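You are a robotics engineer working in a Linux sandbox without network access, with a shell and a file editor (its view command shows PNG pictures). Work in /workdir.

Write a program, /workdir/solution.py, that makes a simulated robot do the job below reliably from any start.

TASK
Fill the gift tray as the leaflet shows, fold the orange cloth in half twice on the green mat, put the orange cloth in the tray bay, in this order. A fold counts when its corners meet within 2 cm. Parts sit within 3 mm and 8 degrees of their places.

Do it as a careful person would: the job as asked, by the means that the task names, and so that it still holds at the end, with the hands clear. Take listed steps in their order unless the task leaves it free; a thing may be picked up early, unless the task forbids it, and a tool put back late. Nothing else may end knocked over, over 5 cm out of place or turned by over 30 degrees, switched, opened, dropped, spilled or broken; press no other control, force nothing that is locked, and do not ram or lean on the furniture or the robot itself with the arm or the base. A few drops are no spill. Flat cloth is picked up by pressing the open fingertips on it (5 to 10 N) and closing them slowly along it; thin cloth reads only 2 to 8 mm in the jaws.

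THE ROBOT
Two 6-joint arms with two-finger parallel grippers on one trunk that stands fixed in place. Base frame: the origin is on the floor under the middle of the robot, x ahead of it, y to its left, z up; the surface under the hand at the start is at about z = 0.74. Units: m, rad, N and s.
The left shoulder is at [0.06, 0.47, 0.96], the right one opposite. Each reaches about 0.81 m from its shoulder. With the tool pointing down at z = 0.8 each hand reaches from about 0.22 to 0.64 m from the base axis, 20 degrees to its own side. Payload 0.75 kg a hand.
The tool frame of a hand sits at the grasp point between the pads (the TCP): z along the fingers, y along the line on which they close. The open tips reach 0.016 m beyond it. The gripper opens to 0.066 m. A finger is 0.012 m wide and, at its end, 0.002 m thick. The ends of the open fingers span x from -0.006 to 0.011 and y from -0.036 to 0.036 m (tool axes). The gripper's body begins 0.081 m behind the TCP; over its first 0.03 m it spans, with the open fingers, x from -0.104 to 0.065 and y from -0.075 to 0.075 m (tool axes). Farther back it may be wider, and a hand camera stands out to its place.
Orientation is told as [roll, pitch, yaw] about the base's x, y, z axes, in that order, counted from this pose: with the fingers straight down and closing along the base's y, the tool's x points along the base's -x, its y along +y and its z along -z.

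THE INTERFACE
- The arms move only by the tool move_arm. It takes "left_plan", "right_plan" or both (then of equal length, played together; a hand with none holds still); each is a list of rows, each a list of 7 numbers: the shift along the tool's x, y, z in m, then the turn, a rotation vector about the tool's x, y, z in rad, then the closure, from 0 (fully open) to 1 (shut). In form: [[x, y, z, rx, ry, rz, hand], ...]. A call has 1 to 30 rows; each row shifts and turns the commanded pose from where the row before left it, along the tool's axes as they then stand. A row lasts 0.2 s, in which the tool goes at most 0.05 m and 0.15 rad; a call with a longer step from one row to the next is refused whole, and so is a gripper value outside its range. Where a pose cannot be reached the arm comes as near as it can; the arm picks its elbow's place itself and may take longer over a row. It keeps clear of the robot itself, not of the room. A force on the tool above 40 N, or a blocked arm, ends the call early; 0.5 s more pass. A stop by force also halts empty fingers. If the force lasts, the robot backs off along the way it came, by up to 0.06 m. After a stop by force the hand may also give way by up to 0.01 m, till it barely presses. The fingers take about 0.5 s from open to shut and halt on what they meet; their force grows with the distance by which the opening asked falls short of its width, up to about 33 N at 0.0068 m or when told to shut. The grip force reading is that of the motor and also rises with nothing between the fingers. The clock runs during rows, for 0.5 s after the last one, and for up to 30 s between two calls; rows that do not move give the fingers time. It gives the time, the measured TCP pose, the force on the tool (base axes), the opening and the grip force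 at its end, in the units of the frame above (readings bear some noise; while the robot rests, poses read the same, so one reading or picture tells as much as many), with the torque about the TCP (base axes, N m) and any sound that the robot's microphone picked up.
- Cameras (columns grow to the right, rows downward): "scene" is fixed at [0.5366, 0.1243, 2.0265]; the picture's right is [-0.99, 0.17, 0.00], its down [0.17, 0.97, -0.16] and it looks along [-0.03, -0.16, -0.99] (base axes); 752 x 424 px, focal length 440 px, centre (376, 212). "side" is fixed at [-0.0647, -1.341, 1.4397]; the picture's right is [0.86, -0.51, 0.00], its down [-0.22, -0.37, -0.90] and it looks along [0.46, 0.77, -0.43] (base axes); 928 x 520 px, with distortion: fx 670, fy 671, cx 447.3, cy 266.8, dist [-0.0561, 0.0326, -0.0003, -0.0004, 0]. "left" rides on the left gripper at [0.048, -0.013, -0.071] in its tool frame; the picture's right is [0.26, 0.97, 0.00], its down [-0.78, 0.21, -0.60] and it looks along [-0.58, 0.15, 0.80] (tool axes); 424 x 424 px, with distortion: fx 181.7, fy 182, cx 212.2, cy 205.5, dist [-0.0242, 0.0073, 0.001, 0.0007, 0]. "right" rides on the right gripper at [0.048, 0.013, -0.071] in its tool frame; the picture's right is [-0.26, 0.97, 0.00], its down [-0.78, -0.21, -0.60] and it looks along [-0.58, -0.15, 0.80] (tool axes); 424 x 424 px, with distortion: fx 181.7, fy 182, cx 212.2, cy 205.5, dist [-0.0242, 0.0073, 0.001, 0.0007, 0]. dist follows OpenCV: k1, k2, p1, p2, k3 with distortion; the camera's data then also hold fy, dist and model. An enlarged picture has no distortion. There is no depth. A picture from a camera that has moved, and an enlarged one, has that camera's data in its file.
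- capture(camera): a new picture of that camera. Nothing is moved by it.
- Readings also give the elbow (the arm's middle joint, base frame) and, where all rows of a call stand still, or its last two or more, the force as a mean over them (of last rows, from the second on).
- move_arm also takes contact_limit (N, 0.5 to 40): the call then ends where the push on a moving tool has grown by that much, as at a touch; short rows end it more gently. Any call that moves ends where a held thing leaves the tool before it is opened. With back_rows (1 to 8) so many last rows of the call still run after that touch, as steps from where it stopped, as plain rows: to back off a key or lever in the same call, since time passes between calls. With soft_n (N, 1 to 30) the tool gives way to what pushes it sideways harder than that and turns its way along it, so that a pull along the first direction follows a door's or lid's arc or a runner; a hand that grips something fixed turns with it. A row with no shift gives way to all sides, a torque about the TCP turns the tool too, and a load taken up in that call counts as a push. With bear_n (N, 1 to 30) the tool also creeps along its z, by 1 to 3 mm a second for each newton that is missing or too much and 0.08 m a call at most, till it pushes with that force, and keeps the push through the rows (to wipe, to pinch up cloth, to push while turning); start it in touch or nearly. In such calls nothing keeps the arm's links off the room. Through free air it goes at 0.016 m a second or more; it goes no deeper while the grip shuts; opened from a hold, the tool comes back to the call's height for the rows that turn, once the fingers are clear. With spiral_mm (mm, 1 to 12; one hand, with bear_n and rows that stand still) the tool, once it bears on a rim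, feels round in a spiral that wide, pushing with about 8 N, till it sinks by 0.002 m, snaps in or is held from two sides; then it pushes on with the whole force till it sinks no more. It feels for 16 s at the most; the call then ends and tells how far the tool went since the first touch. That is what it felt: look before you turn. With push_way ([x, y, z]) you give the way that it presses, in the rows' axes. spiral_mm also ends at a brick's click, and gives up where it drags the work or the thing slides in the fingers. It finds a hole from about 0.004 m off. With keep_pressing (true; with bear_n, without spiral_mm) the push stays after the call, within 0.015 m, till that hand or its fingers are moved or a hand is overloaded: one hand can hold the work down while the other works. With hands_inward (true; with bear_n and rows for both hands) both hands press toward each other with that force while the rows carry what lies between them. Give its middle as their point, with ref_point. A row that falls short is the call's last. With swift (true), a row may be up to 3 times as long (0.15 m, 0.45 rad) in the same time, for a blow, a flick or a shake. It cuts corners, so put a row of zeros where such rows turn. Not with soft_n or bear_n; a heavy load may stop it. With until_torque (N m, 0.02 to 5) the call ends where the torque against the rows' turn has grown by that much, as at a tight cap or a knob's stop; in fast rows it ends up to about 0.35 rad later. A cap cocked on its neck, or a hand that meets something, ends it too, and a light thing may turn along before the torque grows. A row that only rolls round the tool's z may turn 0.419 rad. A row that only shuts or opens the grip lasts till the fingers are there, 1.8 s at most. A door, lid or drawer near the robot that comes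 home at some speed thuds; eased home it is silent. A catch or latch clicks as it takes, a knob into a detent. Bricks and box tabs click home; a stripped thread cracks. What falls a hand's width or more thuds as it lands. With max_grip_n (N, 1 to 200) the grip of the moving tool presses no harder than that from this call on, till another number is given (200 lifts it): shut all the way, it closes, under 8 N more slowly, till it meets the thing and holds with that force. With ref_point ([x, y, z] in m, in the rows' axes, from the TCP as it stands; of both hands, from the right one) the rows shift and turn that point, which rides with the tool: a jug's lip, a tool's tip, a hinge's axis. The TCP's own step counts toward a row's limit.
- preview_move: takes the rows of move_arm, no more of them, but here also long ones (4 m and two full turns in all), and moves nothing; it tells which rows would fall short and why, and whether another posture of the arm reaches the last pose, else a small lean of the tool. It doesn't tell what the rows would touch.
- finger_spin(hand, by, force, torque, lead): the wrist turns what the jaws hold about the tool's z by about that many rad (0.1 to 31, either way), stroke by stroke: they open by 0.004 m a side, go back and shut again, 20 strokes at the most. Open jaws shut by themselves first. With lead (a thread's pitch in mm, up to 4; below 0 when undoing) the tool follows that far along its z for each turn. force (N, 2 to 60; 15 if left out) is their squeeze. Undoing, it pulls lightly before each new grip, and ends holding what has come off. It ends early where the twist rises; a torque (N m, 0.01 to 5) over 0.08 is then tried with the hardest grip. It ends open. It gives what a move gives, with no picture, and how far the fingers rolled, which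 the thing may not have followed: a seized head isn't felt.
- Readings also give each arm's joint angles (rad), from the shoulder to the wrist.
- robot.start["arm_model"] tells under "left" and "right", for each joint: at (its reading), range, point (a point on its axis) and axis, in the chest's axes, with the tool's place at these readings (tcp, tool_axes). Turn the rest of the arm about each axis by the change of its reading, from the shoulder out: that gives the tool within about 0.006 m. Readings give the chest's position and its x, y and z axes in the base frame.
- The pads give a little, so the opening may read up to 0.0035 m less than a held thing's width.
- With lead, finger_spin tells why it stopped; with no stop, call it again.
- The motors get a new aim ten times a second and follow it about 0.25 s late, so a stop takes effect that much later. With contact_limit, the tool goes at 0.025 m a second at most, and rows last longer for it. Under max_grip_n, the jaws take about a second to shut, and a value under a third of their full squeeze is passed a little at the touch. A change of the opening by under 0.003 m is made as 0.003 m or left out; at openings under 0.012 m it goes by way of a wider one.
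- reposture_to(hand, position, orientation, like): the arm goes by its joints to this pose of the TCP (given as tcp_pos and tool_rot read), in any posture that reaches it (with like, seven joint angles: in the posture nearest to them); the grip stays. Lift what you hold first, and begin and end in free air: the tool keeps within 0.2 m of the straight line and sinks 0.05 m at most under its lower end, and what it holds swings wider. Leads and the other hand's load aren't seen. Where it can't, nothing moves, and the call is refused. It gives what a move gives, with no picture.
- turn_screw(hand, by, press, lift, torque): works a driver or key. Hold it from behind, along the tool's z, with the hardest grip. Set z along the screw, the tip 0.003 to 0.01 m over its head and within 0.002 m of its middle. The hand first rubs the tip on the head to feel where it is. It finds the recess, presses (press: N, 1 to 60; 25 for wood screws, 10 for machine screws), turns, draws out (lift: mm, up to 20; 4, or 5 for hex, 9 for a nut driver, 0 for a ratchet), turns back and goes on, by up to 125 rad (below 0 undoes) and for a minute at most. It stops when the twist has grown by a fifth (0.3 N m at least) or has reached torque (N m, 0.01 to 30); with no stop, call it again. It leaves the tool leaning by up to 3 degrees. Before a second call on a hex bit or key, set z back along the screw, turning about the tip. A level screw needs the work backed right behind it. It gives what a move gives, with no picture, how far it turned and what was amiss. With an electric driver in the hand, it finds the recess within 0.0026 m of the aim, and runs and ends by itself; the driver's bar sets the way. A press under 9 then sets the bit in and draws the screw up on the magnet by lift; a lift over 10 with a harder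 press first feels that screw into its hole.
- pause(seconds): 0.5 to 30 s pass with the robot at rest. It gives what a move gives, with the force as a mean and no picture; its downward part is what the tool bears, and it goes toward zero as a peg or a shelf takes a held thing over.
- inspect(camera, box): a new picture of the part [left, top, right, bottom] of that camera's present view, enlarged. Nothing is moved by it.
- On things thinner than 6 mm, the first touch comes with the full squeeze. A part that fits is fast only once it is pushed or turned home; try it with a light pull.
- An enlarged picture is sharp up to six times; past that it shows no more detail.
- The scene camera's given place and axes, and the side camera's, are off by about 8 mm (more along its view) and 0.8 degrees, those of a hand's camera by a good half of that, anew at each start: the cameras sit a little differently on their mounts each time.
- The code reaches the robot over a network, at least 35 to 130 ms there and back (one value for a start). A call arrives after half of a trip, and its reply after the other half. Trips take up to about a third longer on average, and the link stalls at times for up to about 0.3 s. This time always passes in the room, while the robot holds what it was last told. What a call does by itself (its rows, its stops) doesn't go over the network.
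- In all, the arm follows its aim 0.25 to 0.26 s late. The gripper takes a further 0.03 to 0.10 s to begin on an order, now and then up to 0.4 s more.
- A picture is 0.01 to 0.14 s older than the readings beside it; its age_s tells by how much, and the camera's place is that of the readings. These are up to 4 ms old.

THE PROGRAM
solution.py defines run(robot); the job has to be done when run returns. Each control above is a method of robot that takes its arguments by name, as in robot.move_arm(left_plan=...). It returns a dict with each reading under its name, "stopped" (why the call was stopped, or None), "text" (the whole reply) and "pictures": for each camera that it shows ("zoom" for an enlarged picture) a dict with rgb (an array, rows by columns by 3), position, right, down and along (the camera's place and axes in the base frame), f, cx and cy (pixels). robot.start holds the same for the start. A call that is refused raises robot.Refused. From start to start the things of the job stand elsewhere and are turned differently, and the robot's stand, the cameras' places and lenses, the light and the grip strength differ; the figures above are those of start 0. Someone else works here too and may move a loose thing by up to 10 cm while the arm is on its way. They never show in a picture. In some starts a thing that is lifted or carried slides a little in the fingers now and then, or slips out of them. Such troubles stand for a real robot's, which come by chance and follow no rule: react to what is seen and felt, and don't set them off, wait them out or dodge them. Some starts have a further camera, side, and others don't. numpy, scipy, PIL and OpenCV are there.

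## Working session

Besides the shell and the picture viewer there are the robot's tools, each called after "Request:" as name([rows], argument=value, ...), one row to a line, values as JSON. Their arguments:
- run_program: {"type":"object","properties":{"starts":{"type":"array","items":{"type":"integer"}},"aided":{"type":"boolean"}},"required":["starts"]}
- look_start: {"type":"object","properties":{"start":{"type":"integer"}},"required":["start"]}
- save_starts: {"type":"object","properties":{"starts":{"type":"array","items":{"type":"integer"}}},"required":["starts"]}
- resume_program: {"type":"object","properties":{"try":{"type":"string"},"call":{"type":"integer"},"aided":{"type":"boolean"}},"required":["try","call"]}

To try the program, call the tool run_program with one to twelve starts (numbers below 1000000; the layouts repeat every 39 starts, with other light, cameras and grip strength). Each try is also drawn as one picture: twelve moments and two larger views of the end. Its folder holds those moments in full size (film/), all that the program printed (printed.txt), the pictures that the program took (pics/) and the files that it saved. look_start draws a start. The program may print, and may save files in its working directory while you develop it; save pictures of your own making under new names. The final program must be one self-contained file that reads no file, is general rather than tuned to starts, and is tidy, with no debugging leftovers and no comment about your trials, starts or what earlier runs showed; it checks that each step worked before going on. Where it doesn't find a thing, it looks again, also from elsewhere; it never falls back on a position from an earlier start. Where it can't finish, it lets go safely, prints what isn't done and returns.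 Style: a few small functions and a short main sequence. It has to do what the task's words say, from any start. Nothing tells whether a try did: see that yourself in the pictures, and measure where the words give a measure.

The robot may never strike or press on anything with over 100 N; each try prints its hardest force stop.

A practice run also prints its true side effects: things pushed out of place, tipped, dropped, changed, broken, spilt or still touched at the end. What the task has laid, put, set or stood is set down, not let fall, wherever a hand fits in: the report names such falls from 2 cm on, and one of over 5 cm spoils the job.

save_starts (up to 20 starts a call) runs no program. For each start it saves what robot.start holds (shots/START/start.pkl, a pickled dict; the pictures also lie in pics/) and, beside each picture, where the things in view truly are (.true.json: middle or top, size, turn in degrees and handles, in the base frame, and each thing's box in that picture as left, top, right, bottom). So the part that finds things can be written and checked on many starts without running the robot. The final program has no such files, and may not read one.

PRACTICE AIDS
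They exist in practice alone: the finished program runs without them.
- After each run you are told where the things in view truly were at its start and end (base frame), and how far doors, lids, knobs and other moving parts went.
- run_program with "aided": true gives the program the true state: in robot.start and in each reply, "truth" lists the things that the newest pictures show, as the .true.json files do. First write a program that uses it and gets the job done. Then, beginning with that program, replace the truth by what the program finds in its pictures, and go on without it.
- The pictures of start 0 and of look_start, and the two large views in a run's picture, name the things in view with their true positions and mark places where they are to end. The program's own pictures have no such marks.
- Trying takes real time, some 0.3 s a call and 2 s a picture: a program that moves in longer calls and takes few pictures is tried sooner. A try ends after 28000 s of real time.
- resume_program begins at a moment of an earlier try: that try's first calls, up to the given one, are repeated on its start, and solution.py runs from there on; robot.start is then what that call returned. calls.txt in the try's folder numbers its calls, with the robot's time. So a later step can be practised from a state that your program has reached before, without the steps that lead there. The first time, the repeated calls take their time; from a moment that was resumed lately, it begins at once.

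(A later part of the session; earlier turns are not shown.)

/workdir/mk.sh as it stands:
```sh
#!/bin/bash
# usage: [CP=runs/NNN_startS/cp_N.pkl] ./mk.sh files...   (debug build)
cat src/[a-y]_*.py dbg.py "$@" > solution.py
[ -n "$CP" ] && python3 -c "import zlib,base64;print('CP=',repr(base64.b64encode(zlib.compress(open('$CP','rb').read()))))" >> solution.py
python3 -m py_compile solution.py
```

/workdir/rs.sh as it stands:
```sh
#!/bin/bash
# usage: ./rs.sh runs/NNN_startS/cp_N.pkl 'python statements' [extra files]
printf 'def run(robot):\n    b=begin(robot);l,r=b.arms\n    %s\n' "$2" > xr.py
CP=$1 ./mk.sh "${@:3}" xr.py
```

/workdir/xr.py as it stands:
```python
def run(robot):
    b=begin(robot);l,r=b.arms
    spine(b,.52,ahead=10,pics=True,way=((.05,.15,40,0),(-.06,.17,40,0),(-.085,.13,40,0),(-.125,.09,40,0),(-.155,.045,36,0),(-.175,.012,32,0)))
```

```bash
cd /workdir; cat src/b_arm.py src/c_chart.py src/d_bench.py src/e_parts.py
```

```text
# ---------------------------------------------------------------- arms

JOINTS = [0, 1, 3, 4, 5, 6]
# Half the way by which each joint's command can move before friction lets the joint follow,
# and how that and the joint's droop grow for each metre that the wrist is out from the shoulder.
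PLAY = np.array([0.14, 0, 0.38, 0.25, 0.3, 0.2]) * DEG
MORE_PLAY, DROOP = np.outer((1.57, 2.5), np.eye(6)[1]) * DEG
SAG = np.array([0.0012] * 3 + [0.3 * DEG] * 3)
JAWS, REACH = 0.066, 0.597


def between(start, goal, step=0.03, count=1):
    """Tool poses that take the fingertips straight to goal and ease into it. Only short turns pass the back."""
    a, b = stance(start), stance(goal)
    if np.linalg.norm(six(inv(start) @ goal)[3:]) < 80 * DEG:
        b[3] = np.unwrap([a[3], b[3]])[1]
    steps = max(np.linalg.norm((b - a)[:3]) / step, np.linalg.norm((b - a)[3:]) / 0.12)
    shares = np.linspace(0, 1, int(max(count, np.ceil(steps))) + 1)[1:]
    eased = np.r_[shares[:-1], 1 - shares[0] / 3, 1] if step > 0.02 else shares
    return [tip_pose(s[:3], *s[3:]) for s in a + eased[:, None] * (b - a)]


class Arm:
    """One arm with its hand and camera. Goals are true poses; the belief holds how the readings err."""

    def __init__(self, robot, belief, side):
        self.robot, self.belief, self.side = robot, belief, side
        model, chest = robot.start["arm_model"][side], np.array(robot.start["chest position"])
        self.rest, self.limits = np.array(model["at"])[JOINTS], np.array(model["range"])[JOINTS]
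        self.pivots, self.axes = np.array(model["point"])[JOINTS] + chest, unit(np.array(model["axis"])[JOINTS])
        self.home = pose(model["tcp"] + chest, Rotation.from_matrix(np.transpose(model["tool_axes"])).as_rotvec())
        self.shoulder = self.pivots[1]
        self.keys = [f"{side} {what}" for what in ("joints", "tool", "sag", "mount", "base")]
        belief.reset(self.keys[0], 0, np.array([1, 1, 1, 2.5, 2.5, 2.5]) * DEG)
        belief.reset(self.keys[1], 0, [0.002] * 3 + [0.4 * DEG] * 3)
        belief.reset(self.keys[2], 0, SAG)
        belief.reset(self.keys[3], 0, [0.005] * 3 + [0.4 * DEG] * 3)
        belief.reset(self.keys[4], 0, [0.004, 0.004, 0.003])
        self.fingers = Fingers(self)
        self.q, self.slack, self.closure = self.rest, np.zeros(6), 0.0
        self.read(robot.start)
        self.aim = self.q
        self.mount = inv(self.forward(self.q)[0]) @ View(robot.start["pictures"][side]).stated

    def forward(self, q):
        """The tool's pose and Jacobian at these joint angles."""
        T, pivots, axes = np.eye(4), [], []
        for pivot, axis, angle in zip(self.pivots, self.axes, q - self.rest):
            pivots.append(carry(T, pivot))
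            axes.append(T[:3, :3] @ axis)
            turn = pose(rotvec=axis * angle)
            turn[:3, 3] = pivot - turn[:3, :3] @ pivot
            T = T @ turn
        T = T @ self.home
        return T, np.hstack([np.cross(axes, T[:3, 3] - pivots), axes]).T

    def solve(self, goal, q):
        for _ in range(25):
            T, J = self.forward(q)
            miss = np.r_[goal[:3, 3] - T[:3, 3], cv2.Rodrigues(goal[:3, :3] @ T[:3, :3].T)[0].ravel()]
            if abs(miss).max() < 1e-5:
                break
            step = np.linalg.solve(J.T @ J + 1e-6 * np.eye(6), J.T @ miss)
            q = np.clip(q + step / max(1, abs(step).max() / 0.4), *self.limits.T)
        return q

    def comfortable(self, T):
        """Joint angles from which solve finds the elbow-up posture for T."""
        heading = np.arctan2(*(self.wrist(T) - self.shoulder)[1::-1])
        return np.array([heading, 0.45, 1.5, 0, 1.2, heading - stance(T)[3]])

    def wrist(self, T):
        return carry(T @ inv(self.home), self.pivots[4])

    def stretch(self, T):
        """How far the wrist is from the shoulder with the tool at T."""
        return np.linalg.norm(self.wrist(T) - self.shoulder)

    def reach(self, T):
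        return np.hypot(*(self.wrist(T) - self.shoulder)[:2])

    def true(self, state=None):
        joints, tool, sag, _, base = ((state or self.belief)[k] for k in self.keys)
        return shifted(self.forward(self.q + joints)[0] @ nudge(tool + sag), base)

    def tip(self):
        return (self.true() @ TIP)[:3, 3]

    def pose(self, state):
        """Where the hand's camera truly is."""
        return self.true(state) @ self.mount @ nudge(state[self.keys[3]])

    def read(self, reply):
        roll, pitch, yaw = reply[f"{self.side}_tool_rot"]
        self.arrive(tool_pose(reply[f"{self.side}_tcp_pos"], yaw, -pitch, roll),
                    np.array(reply[f"{self.side}_joint angles"])[JOINTS])
        self.opening = reply[f"{self.side}_grip_width"]
        self.force = np.array(reply[f"{self.side}_contact_force"])

    def arrive(self, reading, near):
        before, self.q = self.q, self.solve(reading, near)
        self.belief.fade(self.keys[2], np.exp(-np.linalg.norm(self.q - before) / 0.7), SAG)
        return self.q - before

    def look(self, box=None):
        if box is None:
            view = View(self.robot.capture(camera=self.side)["pictures"][self.side])
        else:
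            view = View(self.robot.inspect(camera=self.side, box=[int(v) for v in box])["pictures"]["zoom"])
        self.arrive(view.stated @ inv(self.mount), self.q)
        return view

    def rows(self, path, closures):
        """Rows that lead the true tool along the path, each joint's command ahead by its play."""
        joints, tool, sag, _, base = (self.belief[k] for k in self.keys)
        q, aim, rows = self.q, self.forward(self.aim)[0], []
        bias = self.aim - self.q - self.slack + DROOP * self.reach(self.true())
        for goal, closure in zip(path, np.broadcast_to(closures, len(path))):
            goal = shifted(goal, -base) @ inv(nudge(tool + sag))
            goal = shifted(goal, -max(self.stretch(goal) - REACH, 0) * unit(self.wrist(goal) - self.shoulder))
            before, q = q, self.solve(goal, q + joints) - joints
            loose = PLAY + MORE_PLAY * self.reach(goal)
            self.slack = np.clip(self.slack + 6 * (q - before), -loose, loose)
            self.aim = q + bias + self.slack - DROOP * self.reach(goal)
            row = six(inv(aim) @ self.forward(self.aim)[0])
            row /= max(1, np.linalg.norm(row[:3]) / 0.049, np.linalg.norm(row[3:]) / 0.148)
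            aim = aim @ nudge(row)
            rows.append([*map(float, row), float(closure)])
        self.aim, self.closure = self.solve(aim, self.aim), rows[-1][6]
        return rows

    def still(self, closures):
        """Rows that only work the jaws."""
        self.closure = float(closures[-1])
        return [[0.0] * 6 + [float(c)] for c in closures]

    def go(self, goal, closure=None, step=0.03, **options):
        return self.follow(between(self.true(), goal, step), closure, **options)

    def follow(self, path, closure=None, **options):
        return play({self: self.rows(path, self.closure if closure is None else closure)}, **options)

    def feel_table(self, goal):
        """Sets a fingertip on the bare table at goal, and learns its height from that."""
        ends = [(x, y * self.opening / 2, 0.017) for x in (-0.0015, 0.0085) for y in (-1, 1)]

        def height(state):
            return carry(self.true(state), ends)[:, 2].min() - TABLE

        self.go(shifted(goal, UP * (TABLE + 0.008 - carry(goal, ends)[:, 2].min())), step=0.012)
        h0 = height(self.belief)
        play({self: self.still([self.closure] * 8)}, bear_n=2)
        log('* feel', self.side, mm([h0, height(self.belief)]), self.force)
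        if abs(height(self.belief)) < 0.012:
            self.belief.measure(self.keys, height, 0.001)

    def come_down(self, goal):
        """Backs off and comes down on the goal with a run-up in every joint, as they stick and jump from rest."""
        tip = (goal @ TIP)[:3, 3]
        out = unit((tip - self.shoulder) * (1, 1, 0))
        lean = (2.5 * np.cross(out, UP) + 1.5 * out) * DEG
        self.follow([pose(tip + UP * 0.01 * share, lean * share) @ pose(-tip) @ goal for share in (1, 1, 0.5, 0, 0, 0)])


def play(plans, **options):
    """Plays the rows of one or both arms. Tells whether all of them ran."""
    arms = list(plans)
    for first in range(0, len(plans[arms[0]]), 30):
        reply = arms[0].robot.move_arm(**{f"{a.side}_plan": plans[a][first:first + 30] for a in arms}, **options)
        cut_short = bool(reply["stopped"]) or "out of reach" in reply["text"]
        for arm in arms:
            arm.read(reply)
            if cut_short or "bear_n" in options:
                arm.aim, arm.slack = arm.q, np.zeros(6)
        if cut_short:
            return False
    return True


def together(*ways, closure=None, step=0.03):
    """Takes arms along their ways in step with each other. Each way maps the arms to their next poses."""
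    paths = {arm: [arm.true()] for arm in ways[0]}
    for way in ways:
        count = max(len(between(paths[arm][-1], way[arm], step)) for arm in paths)
        for arm, path in paths.items():
            path += between(path[-1], way[arm], step, count)
    return play({arm: arm.rows(path[1:], arm.closure if closure is None else closure) for arm, path in paths.items()})


def work_jaws(arms, opening, rows=3, **options):
    """Opens or shuts the jaws of arms at rest."""
    return play({arm: arm.still(np.linspace(arm.closure, 1 - opening / JAWS, rows + 1)[1:]) for arm in arms}, **options)


class Overhead:
    """The fixed camera above the table."""
    keys = ["scene"]

    def __init__(self, robot, belief):
        self.robot, self.first = robot, View(robot.start["pictures"]["scene"])
        belief.reset("scene", 0, [0.008, 0.008, 0.016] + [0.8 * DEG] * 3)

    def pose(self, state):
        return self.first.stated @ nudge(state["scene"])

    def look(self, box=None):
        if box is None:
            return View(self.robot.capture(camera="scene")["pictures"]["scene"])
        return View(self.robot.inspect(camera="scene", box=[int(v) for v in box])["pictures"]["zoom"])


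def box_round(view, camera, points, margin=4):
    """The part of the camera's view that holds these points."""
    pixels = view.project(carry(inv(camera), points))
    low = np.clip(pixels.min(0) - margin, 0, view.size - 24)
    return np.r_[low, np.clip(pixels.max(0) + margin, low + 24, view.size)]


# ---------------------------------------------------------------- finding things by their colours

TINTS = {"stand": (0.68, 0.12), "blue jar": (0.0, 1.0), "bell": (0.63, -0.68), "green jar": (-0.4, -0.3),
         "candlestick": (0.72, -0.68), "candle": (0.5, 0.27), "stick": (0.68, -0.1)}


class Chart:
    """A view laid out flat on a level: rows run along x, columns along y."""

    def __init__(self, view, camera, low, high, step, level=TABLE):
        x, y = np.meshgrid(np.arange(low[0], high[0], step), np.arange(low[1], high[1], step), indexing="ij")
        self.step, self.eye, self.points = step, camera[:3, 3], np.dstack([x, y, np.full(x.shape, level)])
        pixels = view.project(carry(inv(camera), self.points))
        self.seen = view.shows(pixels)
        self.rgb = view.colours(pixels) * self.seen[..., None]

    def cleaned(self, mask, narrowest, gaps=0.0):
        """The mask with small gaps closed and narrow strips left out."""
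        mask = mask.astype(np.uint8)
        for kind, width in ((cv2.MORPH_CLOSE, gaps), (cv2.MORPH_OPEN, narrowest)):
            mask = cv2.morphologyEx(mask, kind, np.ones((int(width / self.step) | 1,) * 2))
        return mask

    def largest(self, mask, narrowest, gaps=0.0):
        """The points of the cleaned mask's largest patch."""
        count, labels, stats, _ = cv2.connectedComponentsWithStats(self.cleaned(mask, narrowest, gaps))
        return self.points[labels == 1 + stats[1:, 4].argmax()] if count > 1 else np.zeros((0, 3))

    def tints(self):
        """The logs of red to green and of blue to green, counted from those of the mat."""
        logs = np.log(self.rgb + 8)
        tints = logs[..., ::2] - logs[..., 1:2]
        return (tints - np.median(tints[is_green(self.rgb)], 0)) * self.seen[..., None]

    def likeness(self, part, tile=40):
        """For each point, how much the picture looks as if the part stood there (up to 1)."""
        tints, reach = self.tints(), int(0.07 / self.step)
        own = np.exp(-((tints - TINTS[part.name]) ** 2).sum(-1) / 0.25)
        own *= np.clip(np.linalg.norm(tints, axis=-1) / 0.15 - 0.7, 0, 1)
        out, own = np.zeros(own.shape), np.pad(own, reach).astype(np.float32)
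        grid = np.moveaxis(np.mgrid[-reach:reach + 1, -reach:reach + 1], 0, -1) * self.step
        for i, j in np.ndindex(*np.ceil(np.array(out.shape) / tile).astype(int)):
            rows, columns = slice(i * tile, (i + 1) * tile), slice(j * tile, (j + 1) * tile)
            window = own[i * tile:(i + 1) * tile + 2 * reach, j * tile:(j + 1) * tile + 2 * reach]
            if window[reach // 2:-reach // 2, reach // 2:-reach // 2].max() > 0.5:
                away = self.points[rows, columns].mean((0, 1)) - self.eye
                gap = np.full(grid.shape[:2], 1.0)
                for z in part.levels[::2]:
                    grown = away[2] / (away[2] + z)
                    radius = np.interp(z, part.heights, part.radii) * grown
                    gap = np.minimum(gap, np.hypot(*np.moveaxis(grid - away[:2] * (grown - 1), -1, 0)) - radius)
                inside, ring = gap < 0, (gap > MM) & (gap < 4.5 * MM)
                shape = (inside / inside.sum() - ring / ring.sum()).astype(np.float32)
                out[rows, columns] = cv2.matchTemplate(window, shape, cv2.TM_CCORR)
        return out


def is_green(rgb):
    return (rgb[..., 1] > 1.25 * rgb[..., 0] + 3) & (rgb[..., 1] > 1.05 * rgb[..., 2])


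def is_crimson(rgb):
    return (rgb[..., 0] > 1.7 * rgb[..., 1] + 8) & (rgb[..., 2] > 0.75 * rgb[..., 1])


def is_vivid(rgb):
    return rgb[..., 0] > 2 * rgb[..., 1:].min(-1) + 8


def is_warm(rgb):
    return (rgb[..., 0] > 0.97 * rgb[..., 1]) & (rgb[..., 0] > 1.25 * rgb[..., 2] + 28)


def is_orange(rgb):
    return is_warm(rgb) & (rgb[..., 1] > 1.5 * rgb[..., 2] + 8)


def rectangle_round(points):
    """x, y, yaw and half sides of the smallest rectangle round the points, with the yaw nearest to 0."""
    centre, sides, degrees = cv2.minAreaRect((points[:, :2] / MM).astype(np.float32))
    quarters = round(degrees / 90)
    return np.r_[np.array(centre) * MM, (degrees - 90 * quarters) * DEG, np.roll(sides, quarters) * MM / 2]


def spot_parts(chart, parts, taken):
    """Where the parts stand in a chart: the clearest spots, shared out so that all fit best."""
    points = chart.points.reshape(-1, 3)
    maps = np.array([chart.likeness(part).ravel() for part in parts])
    for point in taken:
        maps[:, np.linalg.norm((points - point)[:, :2], axis=1) < 0.024] = 0
    scores, places = [], []
    for _ in range(len(parts) + 3):
        away = np.linalg.norm(points - points[maps.max(0).argmax()], axis=1)
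< truncated lines 314-338 >
..., Oblong("mat", PALE, 0)
        self.parts = {name: Part(name) for name in PROFILES}
        self.leaflet, self.doubted = None, set()
        for arm in self.arms:
            Fit(self.belief, View(robot.start["pictures"][arm.side]), arm, [arm.fingers]).keep()

    def where(self, body):
        return body.pose(self.belief)

    def known(self):
        return [part for part in self.parts.values() if part.seat is not None]

    def on_mat(self, points, margin):
        x, y, yaw, *half = self.belief["mat"]
        return (abs(carry(inv(pose((x, y, 0), UP * yaw)), points)[..., :2]) < np.array(half) - margin).all(-1)

    def beyond_tray(self, points):
        """How far the points lie outside the tray, seen from straight above."""
        return (abs(carry(inv(self.where(self.tray)), points)[..., :2]) - (TRAY_X, TRAY_Y)).max(-1)

    def park(self, *arms):
        together({arm: shifted(arm.true(), UP * max(TABLE + 0.17 - arm.tip()[2], 0)) for arm in arms},
                 {arm: PARKED[arm.side] for arm in arms}, step=0.045)

    def from_above(self, low, high, step, level=TABLE):
        """An enlarged overhead view of this stretch of the table, and its chart."""
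        camera = self.overhead.pose(self.belief)
        corners = [(x, y, level) for x in (low[0], high[0]) for y in (low[1], high[1])]
        view = self.overhead.look(box_round(self.overhead.first, camera, corners))
        return view, Chart(view, camera, low, high, step, level)

    def survey(self):
        """Finds the tray, the mat, the leaflet and the loose parts from above."""
        view = self.overhead.look()
        chart = Chart(view, self.overhead.pose(self.belief), (0.15, -0.85), (1.0, 0.85), 0.004)
        lining = chart.largest(is_crimson(chart.rgb), 0.036, 0.012)
        green = chart.largest(is_green(chart.rgb) | is_vivid(chart.rgb), 0.02, 0.012)
        if min(len(lining), len(green)) < 200:
            raise Trouble("the tray and the mat were not found")
        if "mat" not in self.belief:
            alike = chart.cleaned(is_green(chart.rgb) & (np.linalg.norm(chart.tints(), axis=-1) < 0.15), 0.028)
            green = np.vstack([green, chart.points[alike > 0]])
            self.belief.reset("mat", rectangle_round(green), [0.05, 0.05, 0.1, 0.02, 0.02])
        if "tray" not in self.belief or Fit(self.belief, view, self.overhead, [self.tray]).support[self.tray] < 0.45:
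            self.belief.reset("tray", rectangle_round(lining)[:3], [0.05, 0.05, 0.1])
        Fit(self.belief, view, self.overhead, [self.tray, self.mat], [self.tray], search=0).keep()
        self.find_leaflet(chart)
        if any(part.carrier is None for part in self.parts.values()):
            y = self.belief["tray"][1]
            self.find_parts(self.overhead, *self.from_above((0.19, y - 0.15), (0.75, y + 0.42), 0.0015))

    def find_leaflet(self, chart):
        """Notes the near edge of the leaflet's foot as x for each y."""
        pale = (np.linalg.norm(chart.tints() - TINTS["candle"], axis=-1) < 0.3) & self.on_mat(chart.points, 0.015)
        card = chart.largest(pale & (chart.points[..., 0] > self.belief["tray"][0] + 0.18), 0.02, 0.03)
        ys = np.arange(-0.9, 0.9, 0.01)
        self.leaflet = ys, np.array([card[abs(card[:, 1] - y) < 0.03, 0].min(initial=1.0) for y in ys])

    def find_parts(self, camera, view, chart):
        loose = [part for part in self.parts.values() if part.carrier is None]
        found = spot_parts(chart, loose, [self.where(p)[:3, 3] for p in self.known() if p.carrier is not None])
        for part in loose:
            part.seat = None
        for part, point in found.items():
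            in_bay = (abs(carry(inv(self.where(self.tray)), point)[:2] - (BAY_X, 0)) < TRAY_Y).all()
            part.put(self.belief, None, pose(point + UP * FLOOR * in_bay), ON_TABLE)
        bodies = self.known() + [self.tray]
        Fit(self.belief, view, camera, bodies + [self.mat], bodies, search=0).keep()

    def sight(self, arm, hems=()):
        """Looks through the hand's camera and refines all that it sees. Gives the bodies that are not as believed."""
        view = arm.look()
        solid = [self.tray, arm.fingers] + self.known()
        bodies = [*solid, *hems, self.mat]
        fit = Fit(self.belief, view, arm, bodies, solid)
        amiss = [b for b in bodies if fit.counts[b] > 15 and fit.support[b] < 0.35 and b not in (self.mat, arm.fingers)]
        if amiss:
            fit = Fit(self.belief, view, arm, [b for b in bodies if b not in amiss], solid)
        fit.keep()
        self.last = view, fit
        return amiss


# ---------------------------------------------------------------- picking and placing

# How far above each part's foot the fingertips take it, and its width there.
GRIPS = {"stand": (0.019, 0.026), "blue jar": (0.020, 0.036), "green jar": (0.020, 0.036), "bell": (0.056, 0.0134),
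         "candlestick": (0.031, 0.026), "candle": (0.025, 0.020), "stick": (0.018, 0.012)}
PLATFORM_X = 0.176
IN_HAND = np.array([0.0015, 0.0007, 0.0015, 1 * DEG, 2 * DEG])
IN_PLACE = np.array([0.001, 0.001, 0.001, 1 * DEG, 1 * DEG])
ORDER = ["stand", "blue jar", "candlestick", "green jar", "bell", "stick", "candle"]


def hand_points(opening):
    """Points on the fingers, the gripper's body and the camera, in the tool's frame."""
    levels = [-0.081, -0.045, -0.028, -0.015, 0.017]
    points = [(x, side * (opening / 2 + y), z) for z in np.linspace(-0.081, 0.017, 15) for side in (-1, 1)
              for x in np.linspace(np.interp(z, levels, [-0.026, -0.023, -0.017, -0.0125, -0.004]),
                                   np.interp(z, levels, [0.026, 0.025, 0.019, 0.015, 0.01]), 3)
              for y in np.linspace(0, np.interp(z, levels, [0.042, 0.042, 0.031, 0.015, 0.002]), 3)]
    points += [(x, y, -0.081) for x in np.linspace(-0.104, 0.065, 11) for y in np.linspace(-0.075, 0.075, 10)]
    points += [(-0.13, y, z) for y in (-0.04, 0, 0.04) for z in (-0.11, -0.16)]
    points += [(x, y, -0.06) for x in (0.035, 0.055, 0.07) for y in (-0.035, 0, 0.035)]
    return np.array(points)


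def clearance(bench, points, spared=()):
    """How far the points are from the robot's platform, the leaflet, the tray and the parts."""
    x, y, height = (points - UP * TABLE).T
    gaps = [x - PLATFORM_X + 0.01, (np.interp(y, *bench.leaflet) + 0.5 * height - x) * 0.9 - 0.005]
    if bench.tray not in spared:
        gaps.append(np.maximum(bench.beyond_tray(points), (height - RIM) * 2))
    for part in bench.known():
        if part not in spared:
            way = points - bench.where(part)[:3, 3]
            widest = np.maximum.accumulate(part.radii[::-1])[::-1]
            out = np.hypot(way[:, 0], way[:, 1]) - np.interp(way[:, 2], part.heights, widest)
            gaps.append(np.where(way[:, 2] > part.height, np.hypot(np.maximum(out, 0), way[:, 2] - part.height), out))
    return np.min(gaps)


def ease(bench, T, opening, spared):
    """How well the right hand can work at this pose: room round it, less what strains the arm. Under 0 is bad."""
    arm = bench.right
    q = arm.solve(T, arm.comfortable(T))
    strain = max(arm.stretch(shifted(T, UP * 0.04)) - 0.57, 0) + max(25 * DEG - q[4], 0) * 0.05
    strain += max(abs(q[5]) - 155 * DEG, 0) * 0.05 + np.linalg.norm((arm.forward(q)[0] - T)[:3, 3])
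    return min(clearance(bench, carry(T, hand_points(opening)), spared), 0.014) - strain * 0.7


def home_of(bench, part):
    """What the part goes into, its seat there, and how deep the hole is."""
    if part.name in WELLS:
        return bench.tray, pose((WELL_X, WELLS[part.name][0], WELL_FLOOR)), RIM - WELL_FLOOR
    name, height = SOCKETS[part.name]
    return bench.parts[name], pose(UP * height), bench.parts[name].height - height


def placing_yaw(bench, part, tilt):
    """The best way to face when setting the part in its place, and its merit."""
    holder, seat, _ = home_of(bench, part)
    (height, width), foot = GRIPS[part.name], (bench.where(holder) @ seat)[:3, 3]
    inward = -np.sign(foot[1] - bench.belief["tray"][1])
    merits = {yaw: ease(bench, tip_pose(foot + UP * height, yaw, tilt), width + 0.01, (part, holder))
              + 0.001 * inward * np.sin(yaw) for yaw in np.arange(-105, 106, 15) * DEG}
    return max(merits.items(), key=lambda item: item[1])


def plan_grasp(bench, part):
    """The yaw and tilt with the most room for the fingers, both at the part and at its place."""
    height, width = GRIPS[part.name]
    point, merits = bench.where(part)[:3, 3] + UP * height, {}
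    for tilt in np.array([0, -10, 10, 18, 26, 34]) * DEG:
        later, there = placing_yaw(bench, part, tilt)
        for yaw in np.arange(-120, 151, 15) * DEG:
            here = ease(bench, tip_pose(point, yaw, tilt), width + 0.016, (part,))
            merits[yaw, tilt] = min(here, there) + 0.3 * (here + there) - 0.006 * abs(tilt) - 0.0004 * abs(yaw - later)
    return max(merits, key=merits.get)


def travel(bench, goal, part=None, closure=None):
    """Takes the right hand up, across and down to goal. A held part goes no higher than it needs to."""
    arm, start = bench.right, bench.right.true()
    points = hand_points(JAWS if part is None else arm.opening)
    if part is not None:
        points = np.vstack([points, carry(inv(start) @ bench.where(part), circle(part.radius, 0, 12))])
    for level in TABLE + np.arange(0.11 if part is None else 0.04, 0.2, 0.01):
        a, b = (shifted(T, UP * max(level - (T @ TIP)[2, 3], 0)) for T in (start, goal))
        if min(clearance(bench, carry(T, points), (part,)) for T in between(a, b, 0.015)[1:] or [b]) > 0.014:
            break
    return arm.follow(between(start, a, 0.02) + between(a, b, 0.04) + between(b, goal, 0.02), closure)


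def all_is_well(bench, part):
    """Looks through the right hand's camera. Tells whether the part, the tray and what is loose are as believed."""
    amiss = bench.sight(bench.right)
    if part in amiss and part.carrier is bench.right.fingers and holds(bench.right, part):
        bench.belief.loosen(part.name, IN_HAND * (2, 1, 4, 1, 5))
        amiss = bench.sight(bench.right)
    neighbours = {body for body in amiss if body is not bench.tray and body.carrier is None} - bench.doubted
    bench.doubted |= neighbours
    return not (neighbours or part in amiss or bench.tray in amiss)


def holds(arm, part):
    return 0.008 < arm.opening < 2 * part.radius + 0.002


def home_in(bench, part, goal, within, tries=4):
    """Looks and corrects till the fingertips are over the pose that goal() gives."""
    for left in range(tries, -1, -1):
        if not all_is_well(bench, part):
            return False
        if not left or np.linalg.norm((bench.right.tip() - (goal() @ TIP)[:3, 3])[:2]) < within:
            return True
        bench.right.come_down(goal())


def pick(bench, part):
    """Takes the part from the table. Tells whether it is in the fingers."""
    arm, (height, width) = bench.right, GRIPS[part.name]
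    yaw, tilt = plan_grasp(bench, part)

    def above(level):
        return tip_pose(bench.where(part)[:3, 3] + UP * level, yaw, tilt)

    travel(bench, above(part.height + 0.05), closure=1 - (width + 0.016) / JAWS)
    if not all_is_well(bench, part):
        return False
    arm.go(above(part.height + 0.005), step=0.015)
    if not home_in(bench, part, lambda: above(part.height + 0.005), 0.002):
        return False
    arm.go(above(height), step=0.008)
    if not home_in(bench, part, lambda: above(height), 0.0016, 3):
        return False
    work_jaws([arm], width - 0.004, 5)
    work_jaws([arm], 0, 2)
    if abs(arm.opening - width) > 0.0045:
        work_jaws([arm], width + 0.016)
        return False
    seat = inv(arm.true()) @ pose(bench.where(part)[:3, 3], UP * yaw)
    seat[1, 3] = 0
    part.put(bench.belief, arm.fingers, seat, IN_HAND)
    return True


def misplacement(bench, part):
    """How far the part's foot is beside its place, how far above it, and by how much the part leans."""
    holder, seat, _ = home_of(bench, part)
    T = inv(bench.where(holder) @ seat) @ bench.where(part)
    return np.hypot(*T[:2, 3]), T[2, 3], np.hypot(*T[:2, 2])


def lower(bench, part, above):
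    """Lowers the part in short steps for as long as it follows. Tells whether it stands on the bottom."""
    before = np.inf
    while True:
        bench.belief.loosen(part.name, IN_HAND / 2)
        seen = all_is_well(bench, part)
        beside, height, lean = misplacement(bench, part)
        log("down", part.name, np.round([beside / MM, height / MM, lean / DEG], 1), bench.right.force, true_off(bench, part))
        if not seen or beside > 0.0028 or lean > 6 * DEG:
            return False
        if height < 0.002 or height > before - 0.001:
            return height < 0.004
        before = height
        bench.right.follow([above(max(height - step, -0.001)) for step in (0.003, 0.006, 0.006)])


def place(bench, part):
    """Sets the held part into its place. Tells whether it was let go there."""
    arm, (holder, seat, depth) = bench.right, home_of(bench, part)
    yaw, _ = placing_yaw(bench, part, stance(arm.true())[4])

    def above(level):
        foot = (bench.where(holder) @ seat)[:3, 3] + UP * level
        return pose(foot, UP * yaw) @ inv(bench.where(part)) @ arm.true()

    travel(bench, above(depth + 0.025), part)
    for _ in range(6):
        bench.belief.loosen(part.name, IN_HAND)
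        if not (holds(arm, part) and all_is_well(bench, part)):
            return False
        arm.come_down(above(depth + 0.005))
        if not (home_in(bench, part, lambda: above(depth + 0.005), 0.0012) and holds(arm, part)):
            return False
        log("over", part.name, np.round(np.array(misplacement(bench, part)) / (MM, MM, DEG), 1), true_off(bench, part))
        arm.come_down(above(depth - 0.003))
        if lower(bench, part, above):
            work_jaws([arm], GRIPS[part.name][1] + 0.011, 4)
            part.put(bench.belief, holder, seat, IN_PLACE)
            arm.go(shifted(arm.true(), UP * (part.height - GRIPS[part.name][0] + 0.02)), step=0.01)
            return True
        log("miss*", part.name)
        arm.go(shifted(arm.true(), UP * (depth + 0.02 - misplacement(bench, part)[1])), step=0.01)
    return False


def set_part(bench, part):
    """Gets one part into its place, looking afresh whenever something is not as believed."""
    arm = bench.right
    for _ in range(7):
        if part.seat is not None and (part.carrier is arm.fingers or pick(bench, part)) and place(bench, part):
            if part not in bench.sight(arm):
                return
        log("again", part.name, arm.opening)
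        if part.carrier is not arm.fingers or not holds(arm, part):
            part.carrier = None
        bench.park(arm)
        bench.survey()
    raise Trouble(f"the {part.name} is not in its place")


def fill_tray(bench):
    for name in ORDER:
        set_part(bench, bench.parts[name])
```

```bash
cd /workdir; ./rs.sh runs/145_start7/cp_234.pkl 'spine(b,.52,ahead=10,pics=False,way=((.03,.08,35,0),(-.05,.085,30,0),(-.10,.07,30,0),(-.15,.035,30,0),(-.175,.009,30,0)))' v2.py
```

```text
(no output)
```

Request:
resume_program(try="runs/145_start7", call=234, aided=true)

```text
start 7: the program ran to its end; ended at 389 s after 26 calls; force stops 0; side effects: none; picture: runs/152_start7/film.png
truly, at the start (base frame, m): incense stand middle [0.546, -0.181, 0.757], turned -30.0 degrees; blue powder jar middle [0.379, -0.103, 0.765], turned 17.0 degrees; brass bell middle [0.618, -0.109, 0.779], turned -124.0 degrees; green powder jar middle [0.47, -0.202, 0.765], turned 163.0 degrees; brass candlestick middle [0.455, -0.122, 0.763], turned -78.0 degrees; white candle middle [0.314, -0.145, 0.765], turned 74.0 degrees; stubby incense stick middle [0.633, -0.212, 0.758], turned -41.0 degrees; orange cloth middle [0.491, 0.099, 0.742], its own corners [[0.31, 0.251, 0.74], [0.333, -0.078, 0.74], [0.672, -0.055, 0.74], [0.649, 0.275, 0.74]], 100% lying open; green mat top [0.547, -0.08, 0.74], turned -90.0 degrees; tray bay top [0.365, -0.385, 0.745], turned -90.0 degrees; red-lined gift tray middle [0.396, -0.385, 0.752], turned -90.0 degrees
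truly, at the end (base frame, m): incense stand middle [0.512, -0.291, 0.769], turned -30.0 degrees; blue powder jar middle [0.512, -0.333, 0.777], turned 17.0 degrees; brass bell middle [0.511, -0.382, 0.791], turned 129.0 degrees; green powder jar middle [0.513, -0.431, 0.777], turned 164.0 degrees; brass candlestick middle [0.512, -0.478, 0.775], turned -78.0 degrees; white candle middle [0.512, -0.477, 0.807], turned 74.0 degrees; stubby incense stick middle [0.513, -0.291, 0.792], turned -163.0 degrees; orange cloth middle [0.36, -0.378, 0.749], its own corners [[0.284, -0.301, 0.745], [0.286, -0.305, 0.746], [0.282, -0.3, 0.746], [0.286, -0.298, 0.745]], 23% lying open; green mat top [0.547, -0.08, 0.74], turned -90.0 degrees; tray bay top [0.365, -0.385, 0.745], turned -90.0 degrees; gold parcel middle [0.337, -0.775, 0.757], turned -85.0 degrees; wick packet middle [0.447, -0.775, 0.755], turned -93.0 degrees; floor fan vanes middle [0.447, 0.784, 0.99], turned to 0.0 degrees (shut 0.0, open 180.0); red-lined gift tray middle [0.396, -0.385, 0.752], turned -90.0 degrees; teal box lid flap middle [0.412, -0.883, 0.741], turned to 0.0 degrees (shut 90.0, open 0.0)
truly, parts that move: floor fan vanes turns from 0 (shut) to 180 (open) degrees: 0 at the start, 0 to 0 on the way, 0 at the end; teal box lid flap turns from 90 (shut) to 0 (open) degrees: 0 at the start, 0 to 0 on the way, 0 at the end
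236 * 0 C3 (324,183,1) turn -1 (0,0) (0,0) (0,0) max 10 0.0198
236 * stretch 0.492
240 * down C3 (324,183,1) turn -2 (0,0) (1,0) (-1,0) max 9 0.0446
242 * shut C3 (323,180,1) turn 0 (1,1) (2,0) (-2,-2) max 9 0.0023
244 * lift C3 (320,141,0) turn 4 (-1,-3) (2,-2) (-4,-2) max 14 0.0023
246 * 30 0 C3 (289,-126,0) turn 3 (-1,-2) (4,-1) (-7,-5) max 8 0.0023
248 * -50 0 C3 (286,-207,1) turn 3 (-1,-3) (5,-1) (-3,-2) max 9 0.0023
250 * -100 0 C3 (288,-242,22) turn 0 (-2,-3) (4,-2) (-5,-5) max 8 0.0023
252 * -150 0 C3 (286,-285,5) turn 0 (-2,-4) (4,-4) (-4,-5) max 9 0.0023
254 * -175 0 C3 (286,-298,5) turn -2 (-5,-6) (0,-8) (-6,-11) max 9 0.0023
259 * BAY C3 (286,-298,5) turn -2 (-6,-7) (1,-6) (-7,-10) max 7 0.0201
```

```bash
cd /workdir; for s in 3 4 5 6 7 30 37; do echo == $s; grep -E "FOLD1|\+ tri|\+ shut|alone|\+ J|tip seen|turned|FOLD2|STOP" runs/145_start$s/log.txt | awk '$1>190' | cut -c1-170; done; sed -n 1,20p src/d_bench.py; cat off.py
```

```text
== 3
233 * FOLD1 0.291 right (328,-26,1) (-1,11,1) left (318,312,1) (6,7,1) w [0.0199, 0.0018]
245 + tri 3 (2,2,0) C2 (360,-120,44) C1 (-4,10,-10)
248 + shut tip (380,-106,51) C1 (-16,9,6) C2 (-14,-8,6) C3 (326,202) C0 (6,9,1) [0.0018, 0.0018]
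256 + tip seen (10,-16,0)
257 + alone grip (-4,4,-5) hd 1.7 K (26,7,0) (-2,17,0) J (13,9) (7,10,1) len 0.325
260 + J (15,6) (6,7,1) (331,167,0)
262 + tip seen (22,2,0)
264 + turned C3 (331,169,0) (10,14,1) (0,3,23) (3,23,19) max 29 open 0.2 w [0.0018, 0.0199]
270 * FOLD2 C3 (331,169,0) (11,14,0) (-10,3,0) (-7,19,0) max 23 open 0.2 w [0.0115, 0.0199]
277 + shut C3 (327,164,0) (12,15,0) (-9,3,0) (-8,17,0) max 24 open 0.19 w [0.0115, 0.0021]
== 4
203 * FOLD1 0.294 right (310,-34,1) (1,5,1) left (296,304,1) (9,5,2) w [0.0195, 0.0016]
215 + tri 3 (-4,6,7) C2 (359,-128,21) C1 (-3,4,4)
218 + shut tip (376,-113,37) C1 (-17,-1,17) C2 (5,-9,-4) C3 (317,201) C0 (6,5,1) [0.0018, 0.0016]
226 + tip seen (-4,-1,0)
227 + alone grip (5,7,-5) hd 1.4 K (-9,4,10) (-23,8,20) J (-2,3) (6,2,0) len 0.324
230 + J (-1,3) (8,4,1) (325,156,0)
232 + tip seen (-1,0,0)
234 + turned C3 (324,158,0) (9,9,1) (3,20,28) (22,35,5) max 41 open 0.24 w [0.0018, 0.0195]
240 * FOLD2 C3 (324,158,0) (9,9,1) (-7,26,12) (21,34,3) max 40 open 0.24 w [0.0117, 0.0195]
247 + shut C3 (322,151,0) (8,10,1) (-9,29,6) (17,34,5) max 38 open 0.22 w [0.0117, 0.0019]
== 5
216 * FOLD1 0.293 right (306,-30,1) (7,3,1) left (297,310,0) (2,3,0) w [0.0196, 0.0016]
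228 + tri 3 (-2,5,5) C2 (354,-125,18) C1 (-3,4,5)
231 + shut tip (374,-111,32) C1 (-17,-6,13) C2 (-15,-8,11) C3 (323,205) C0 (1,3,0) [0.0016, 0.0016]
239 + tip seen (-2,12,0)
240 + alone grip (18,22,-5) hd 1.3 K (5,0,0) (-1,2,2) J (-3,-2) (-6,-3,1) len 0.329
243 + J (-1,0) (-5,-2,0) (326,177,0)
245 + tip seen (11,25,0)
247 + turned C3 (325,178,0) (-1,4,1) (6,-12,24) (8,-8,22) max 28 open 0.23 w [0.0016, 0.0196]
253 * FOLD2 C3 (325,178,0) (-1,3,1) (3,-6,1) (1,-9,2) max 12 open 0.23 w [0.0117, 0.0196]
260 + shut C3 (318,168,0) (-2,3,1) (3,-7,1) (-3,-11,5) max 14 open 0.21 w [0.0117, 0.002]
== 6
199 * FOLD1 0.290 right (318,-28,1) (-8,9,1) left (314,309,1) (-2,10,1) w [0.0197, 0.0017]
211 + tri 3 (-11,5,-10) C2 (372,-126,22) C1 (-8,5,-7)
214 + shut tip (379,-110,18) C1 (-6,-8,12) C2 (2,-18,4) C3 (344,201) C0 (-3,8,1) [0.0015, 0.0017]
222 + tip seen (-4,-1,0)
223 + alone grip (3,17,-5) hd 1.4 K (-5,1,0) (-8,10,7) J (-12,11) (-6,10,1) len 0.341
226 + J (-11,11) (-5,10,1) (343,174,0)
228 + tip seen (-2,-1,0)
230 + turned C3 (342,175,0) (-4,14,0) (-6,9,21) (3,23,12) max 26 open 0.21 w [0.0015, 0.0197]
236 * FOLD2 C3 (342,175,0) (-4,14,1) (-14,10,0) (-3,20,1) max 20 open 0.21 w [0.0116, 0.0197]
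243 + shut C3 (339,172,0) (-1,17,0) (-12,13,0) (-4,22,1) max 22 open 0.19 w [0.0116, 0.0018]
== 7
196 * FOLD1 0.291 right (309,-32,1) (0,8,1) left (296,304,0) (2,1,0) w [0.0196, 0.0017]
208 + tri 3 (0,4,-4) C2 (354,-125,28) C1 (-5,7,-6)
211 + shut tip (370,-114,30) C1 (-12,-3,6) C2 (-7,-14,3) C3 (314,200) C0 (1,2,1) [0.0017, 0.0017]
219 + tip seen (-2,3,0)
220 + alone grip (4,16,-5) hd 2.1 K (2,0,5) (-5,11,3) J (6,3) (2,2,0) len 0.337
223 + J (5,1) (2,0,1) (327,181,0)
225 + tip seen (5,20,0)
227 + turned C3 (324,184,1) (4,4,1) (7,-3,18) (12,12,12) max 20 open 0.24 w [0.0017, 0.0198]
230 STOP?  left hand out of reach, approached as far as the arm can: row 4 (row 4: the arm would meet the robot's body; short by 0.004 m and 0.0 rad)
233 * FOLD2 C3 (324,183,1) (4,4,0) (-1,-1,6) (3,8,4) max 10 open 0.24 w [0.0118, 0.0198]
240 + shut C3 (324,183,0) (4,5,1) (0,0,11) (-1,8,10) max 12 open 0.22 w [0.0118, 0.0023]
== 30
201 * FOLD1 0.295 right (319,-26,1) (-6,7,1) left (310,308,1) (-7,-2,1) w [0.0195, 0.0015]
213 + tri 3 (-5,2,-8) C2 (358,-117,28) C1 (-6,4,-5)
216 + shut tip (370,-106,28) C1 (-11,-4,13) C2 (-4,-13,6) C3 (337,211) C0 (-7,-3,1) [0.0018, 0.0015]
224 + tip seen (16,0,0)
225 + alone grip (10,16,-5) hd 1.2 K (0,0,-1) (-7,9,7) J (-6,-2) (-8,-1,1) len 0.329
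228 + J (18,-1) (-6,-1,0) (333,164,0)
230 + tip seen (25,14,0)
232 + turned C3 (332,165,0) (-5,1,1) (3,15,23) (9,23,16) max 30 open 0.21 w [0.0018, 0.0195]
238 * FOLD2 C3 (332,165,0) (-5,0,1) (-5,18,0) (4,22,9) max 25 open 0.21 w [0.0117, 0.0195]
245 + shut C3 (331,162,0) (-4,1,1) (-4,19,0) (1,21,9) max 22 open 0.2 w [0.0117, 0.0021]
== 37
225 * FOLD1 0.290 right (310,-30,1) (3,5,1) left (304,308,2) (9,6,-1) w [0.0198, 0.0018]
237 + tri 3 (-2,6,3) C2 (354,-123,28) C1 (-2,6,-3)
240 + shut tip (372,-106,39) C1 (-15,-4,12) C2 (-15,-11,10) C3 (324,203) C0 (5,7,-1) [0.0018, 0.0018]
248 + tip seen (10,-9,0)
249 + alone grip (6,-13,-5) hd 4.0 K (22,13,4) (-1,7,2) J (-2,4) (4,4,-1) len 0.320
252 + J (24,8) (6,5,0) (322,147,1)
254 + tip seen (23,6,0)
256 + turned C3 (320,149,0) (9,17,0) (7,52,24) (9,62,22) max 66 open 0.25 w [0.0018, 0.0198]
259 STOP?  left hand out of reach, approached as far as the arm can: row 3 (row 3: the arm would meet the robot's body; short by 0.009 m and 0.0 rad)
262 * FOLD2 C3 (320,150,1) (10,17,-1) (2,53,-1) (3,60,4) max 60 open 0.26 w [0.0119, 0.0198]
269 + shut C3 (318,144,1) (8,17,-1) (0,50,-1) (-2,56,2) max 56 open 0.23 w [0.0119, 0.0022]


# ---------------------------------------------------------------- the table and all that is on it

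PARKED = {"left": tool_pose((0.25, 0.45, 1.0), -30 * DEG), "right": tool_pose((0.24, -0.62, 1.0))}
ON_TABLE = [0.05, 0.05, 1e-4, 1e-3, 1e-3]


class Trouble(Exception):
    """A step that could not be done."""


class Bench:
    """The robot, what it believes, and its ways of looking."""

    def __init__(self, robot):
        self.robot, self.belief = robot, Belief()
        self.left, self.right = self.arms = [Arm(robot, self.belief, side) for side in ("left", "right")]
        self.overhead = Overhead(robot, self.belief)
        self.tray, self.mat = Tray(), Oblong("mat", PALE, 0)
import pickle,numpy as np
exec(open('src/a_geom.py').read());exec(open('src/b_arm.py').read());exec(open('src/c_chart.py').read());exec(open('src/d_bench.py').read());exec(open('src/e_parts.py').read());exec(open('src/f_cloth.py').read())
np.set_printoptions(suppress=True,linewidth=200,precision=3)
class R: start=pickle.load(open('shots/1/start.pkl','rb'))
B=Belief();L,Rr=[Arm(R,B,s) for s in('left','right')]
def boxp(x,y,z): return np.array([(a,b,c) for a in np.linspace(*x,7) for b in np.linspace(*y,7) for c in np.linspace(*z,5)])
BODY=np.vstack([boxp((-.028,.028),(-.075,.075),(-.081,-.115)),boxp((-.104,.035),(-.04,.04),(-.081,-.111)),boxp((-.13,.035),(-.04,.04),(-.11,-.17)),boxp((.035,.07),(-.03,.03),(-.06,-.1)),boxp((-.025,.025),(-.042,.042),(-.04,-.081))])
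def check(l,r):
    a,b=carry(l,BODY),carry(r,BODY);q=[arm.solve(T,arm.comfortable(T)) for arm,T in((L,l),(Rr,r))]
    print('gap %d low %d %d stretch %.3f %.3f'%(1e3*np.linalg.norm(a[:,None]-b[None],axis=-1).min(),1e3*(a[:,2].min()-TABLE),1e3*(b[:,2].min()-TABLE),L.stretch(l),Rr.stretch(r)),np.round(q[0]/DEG)[3:],np.round(q[1]/DEG)[3:])
def track(ways,ql,qr):
    """ways: list of (left pose,right pose)"""
    prev=None
    for l,r in ways:
        lo=[9,9];gap=9;st=[0,0]
        if prev:
            n=max(len(between(prev[0],l,.02)),len(between(prev[1],r,.02)));P=zip(between(prev[0],l,.02,n),between(prev[1],r,.02,n))
        else: P=[(l,r)]
        for a,b in P:
            ql,qr=L.solve(a,ql),Rr.solve(b,qr);lo=np.minimum(lo,[ql[4],qr[4]]);st=np.maximum(st,[L.stretch(a),Rr.stretch(b)])
            A,Bb=carry(a,BODY),carry(b,BODY);gap=min(gap,np.linalg.norm(A[:,None]-Bb[None],axis=-1).min())
        print('gap %d low %d %d stretch %.3f %.3f q5 %d %d'%(1e3*gap,1e3*(A[:,2].min()-TABLE),1e3*(Bb[:,2].min()-TABLE),*st,*(lo/DEG)),np.round(ql/DEG)[3:],np.round(qr/DEG)[3:]);prev=l,r
```

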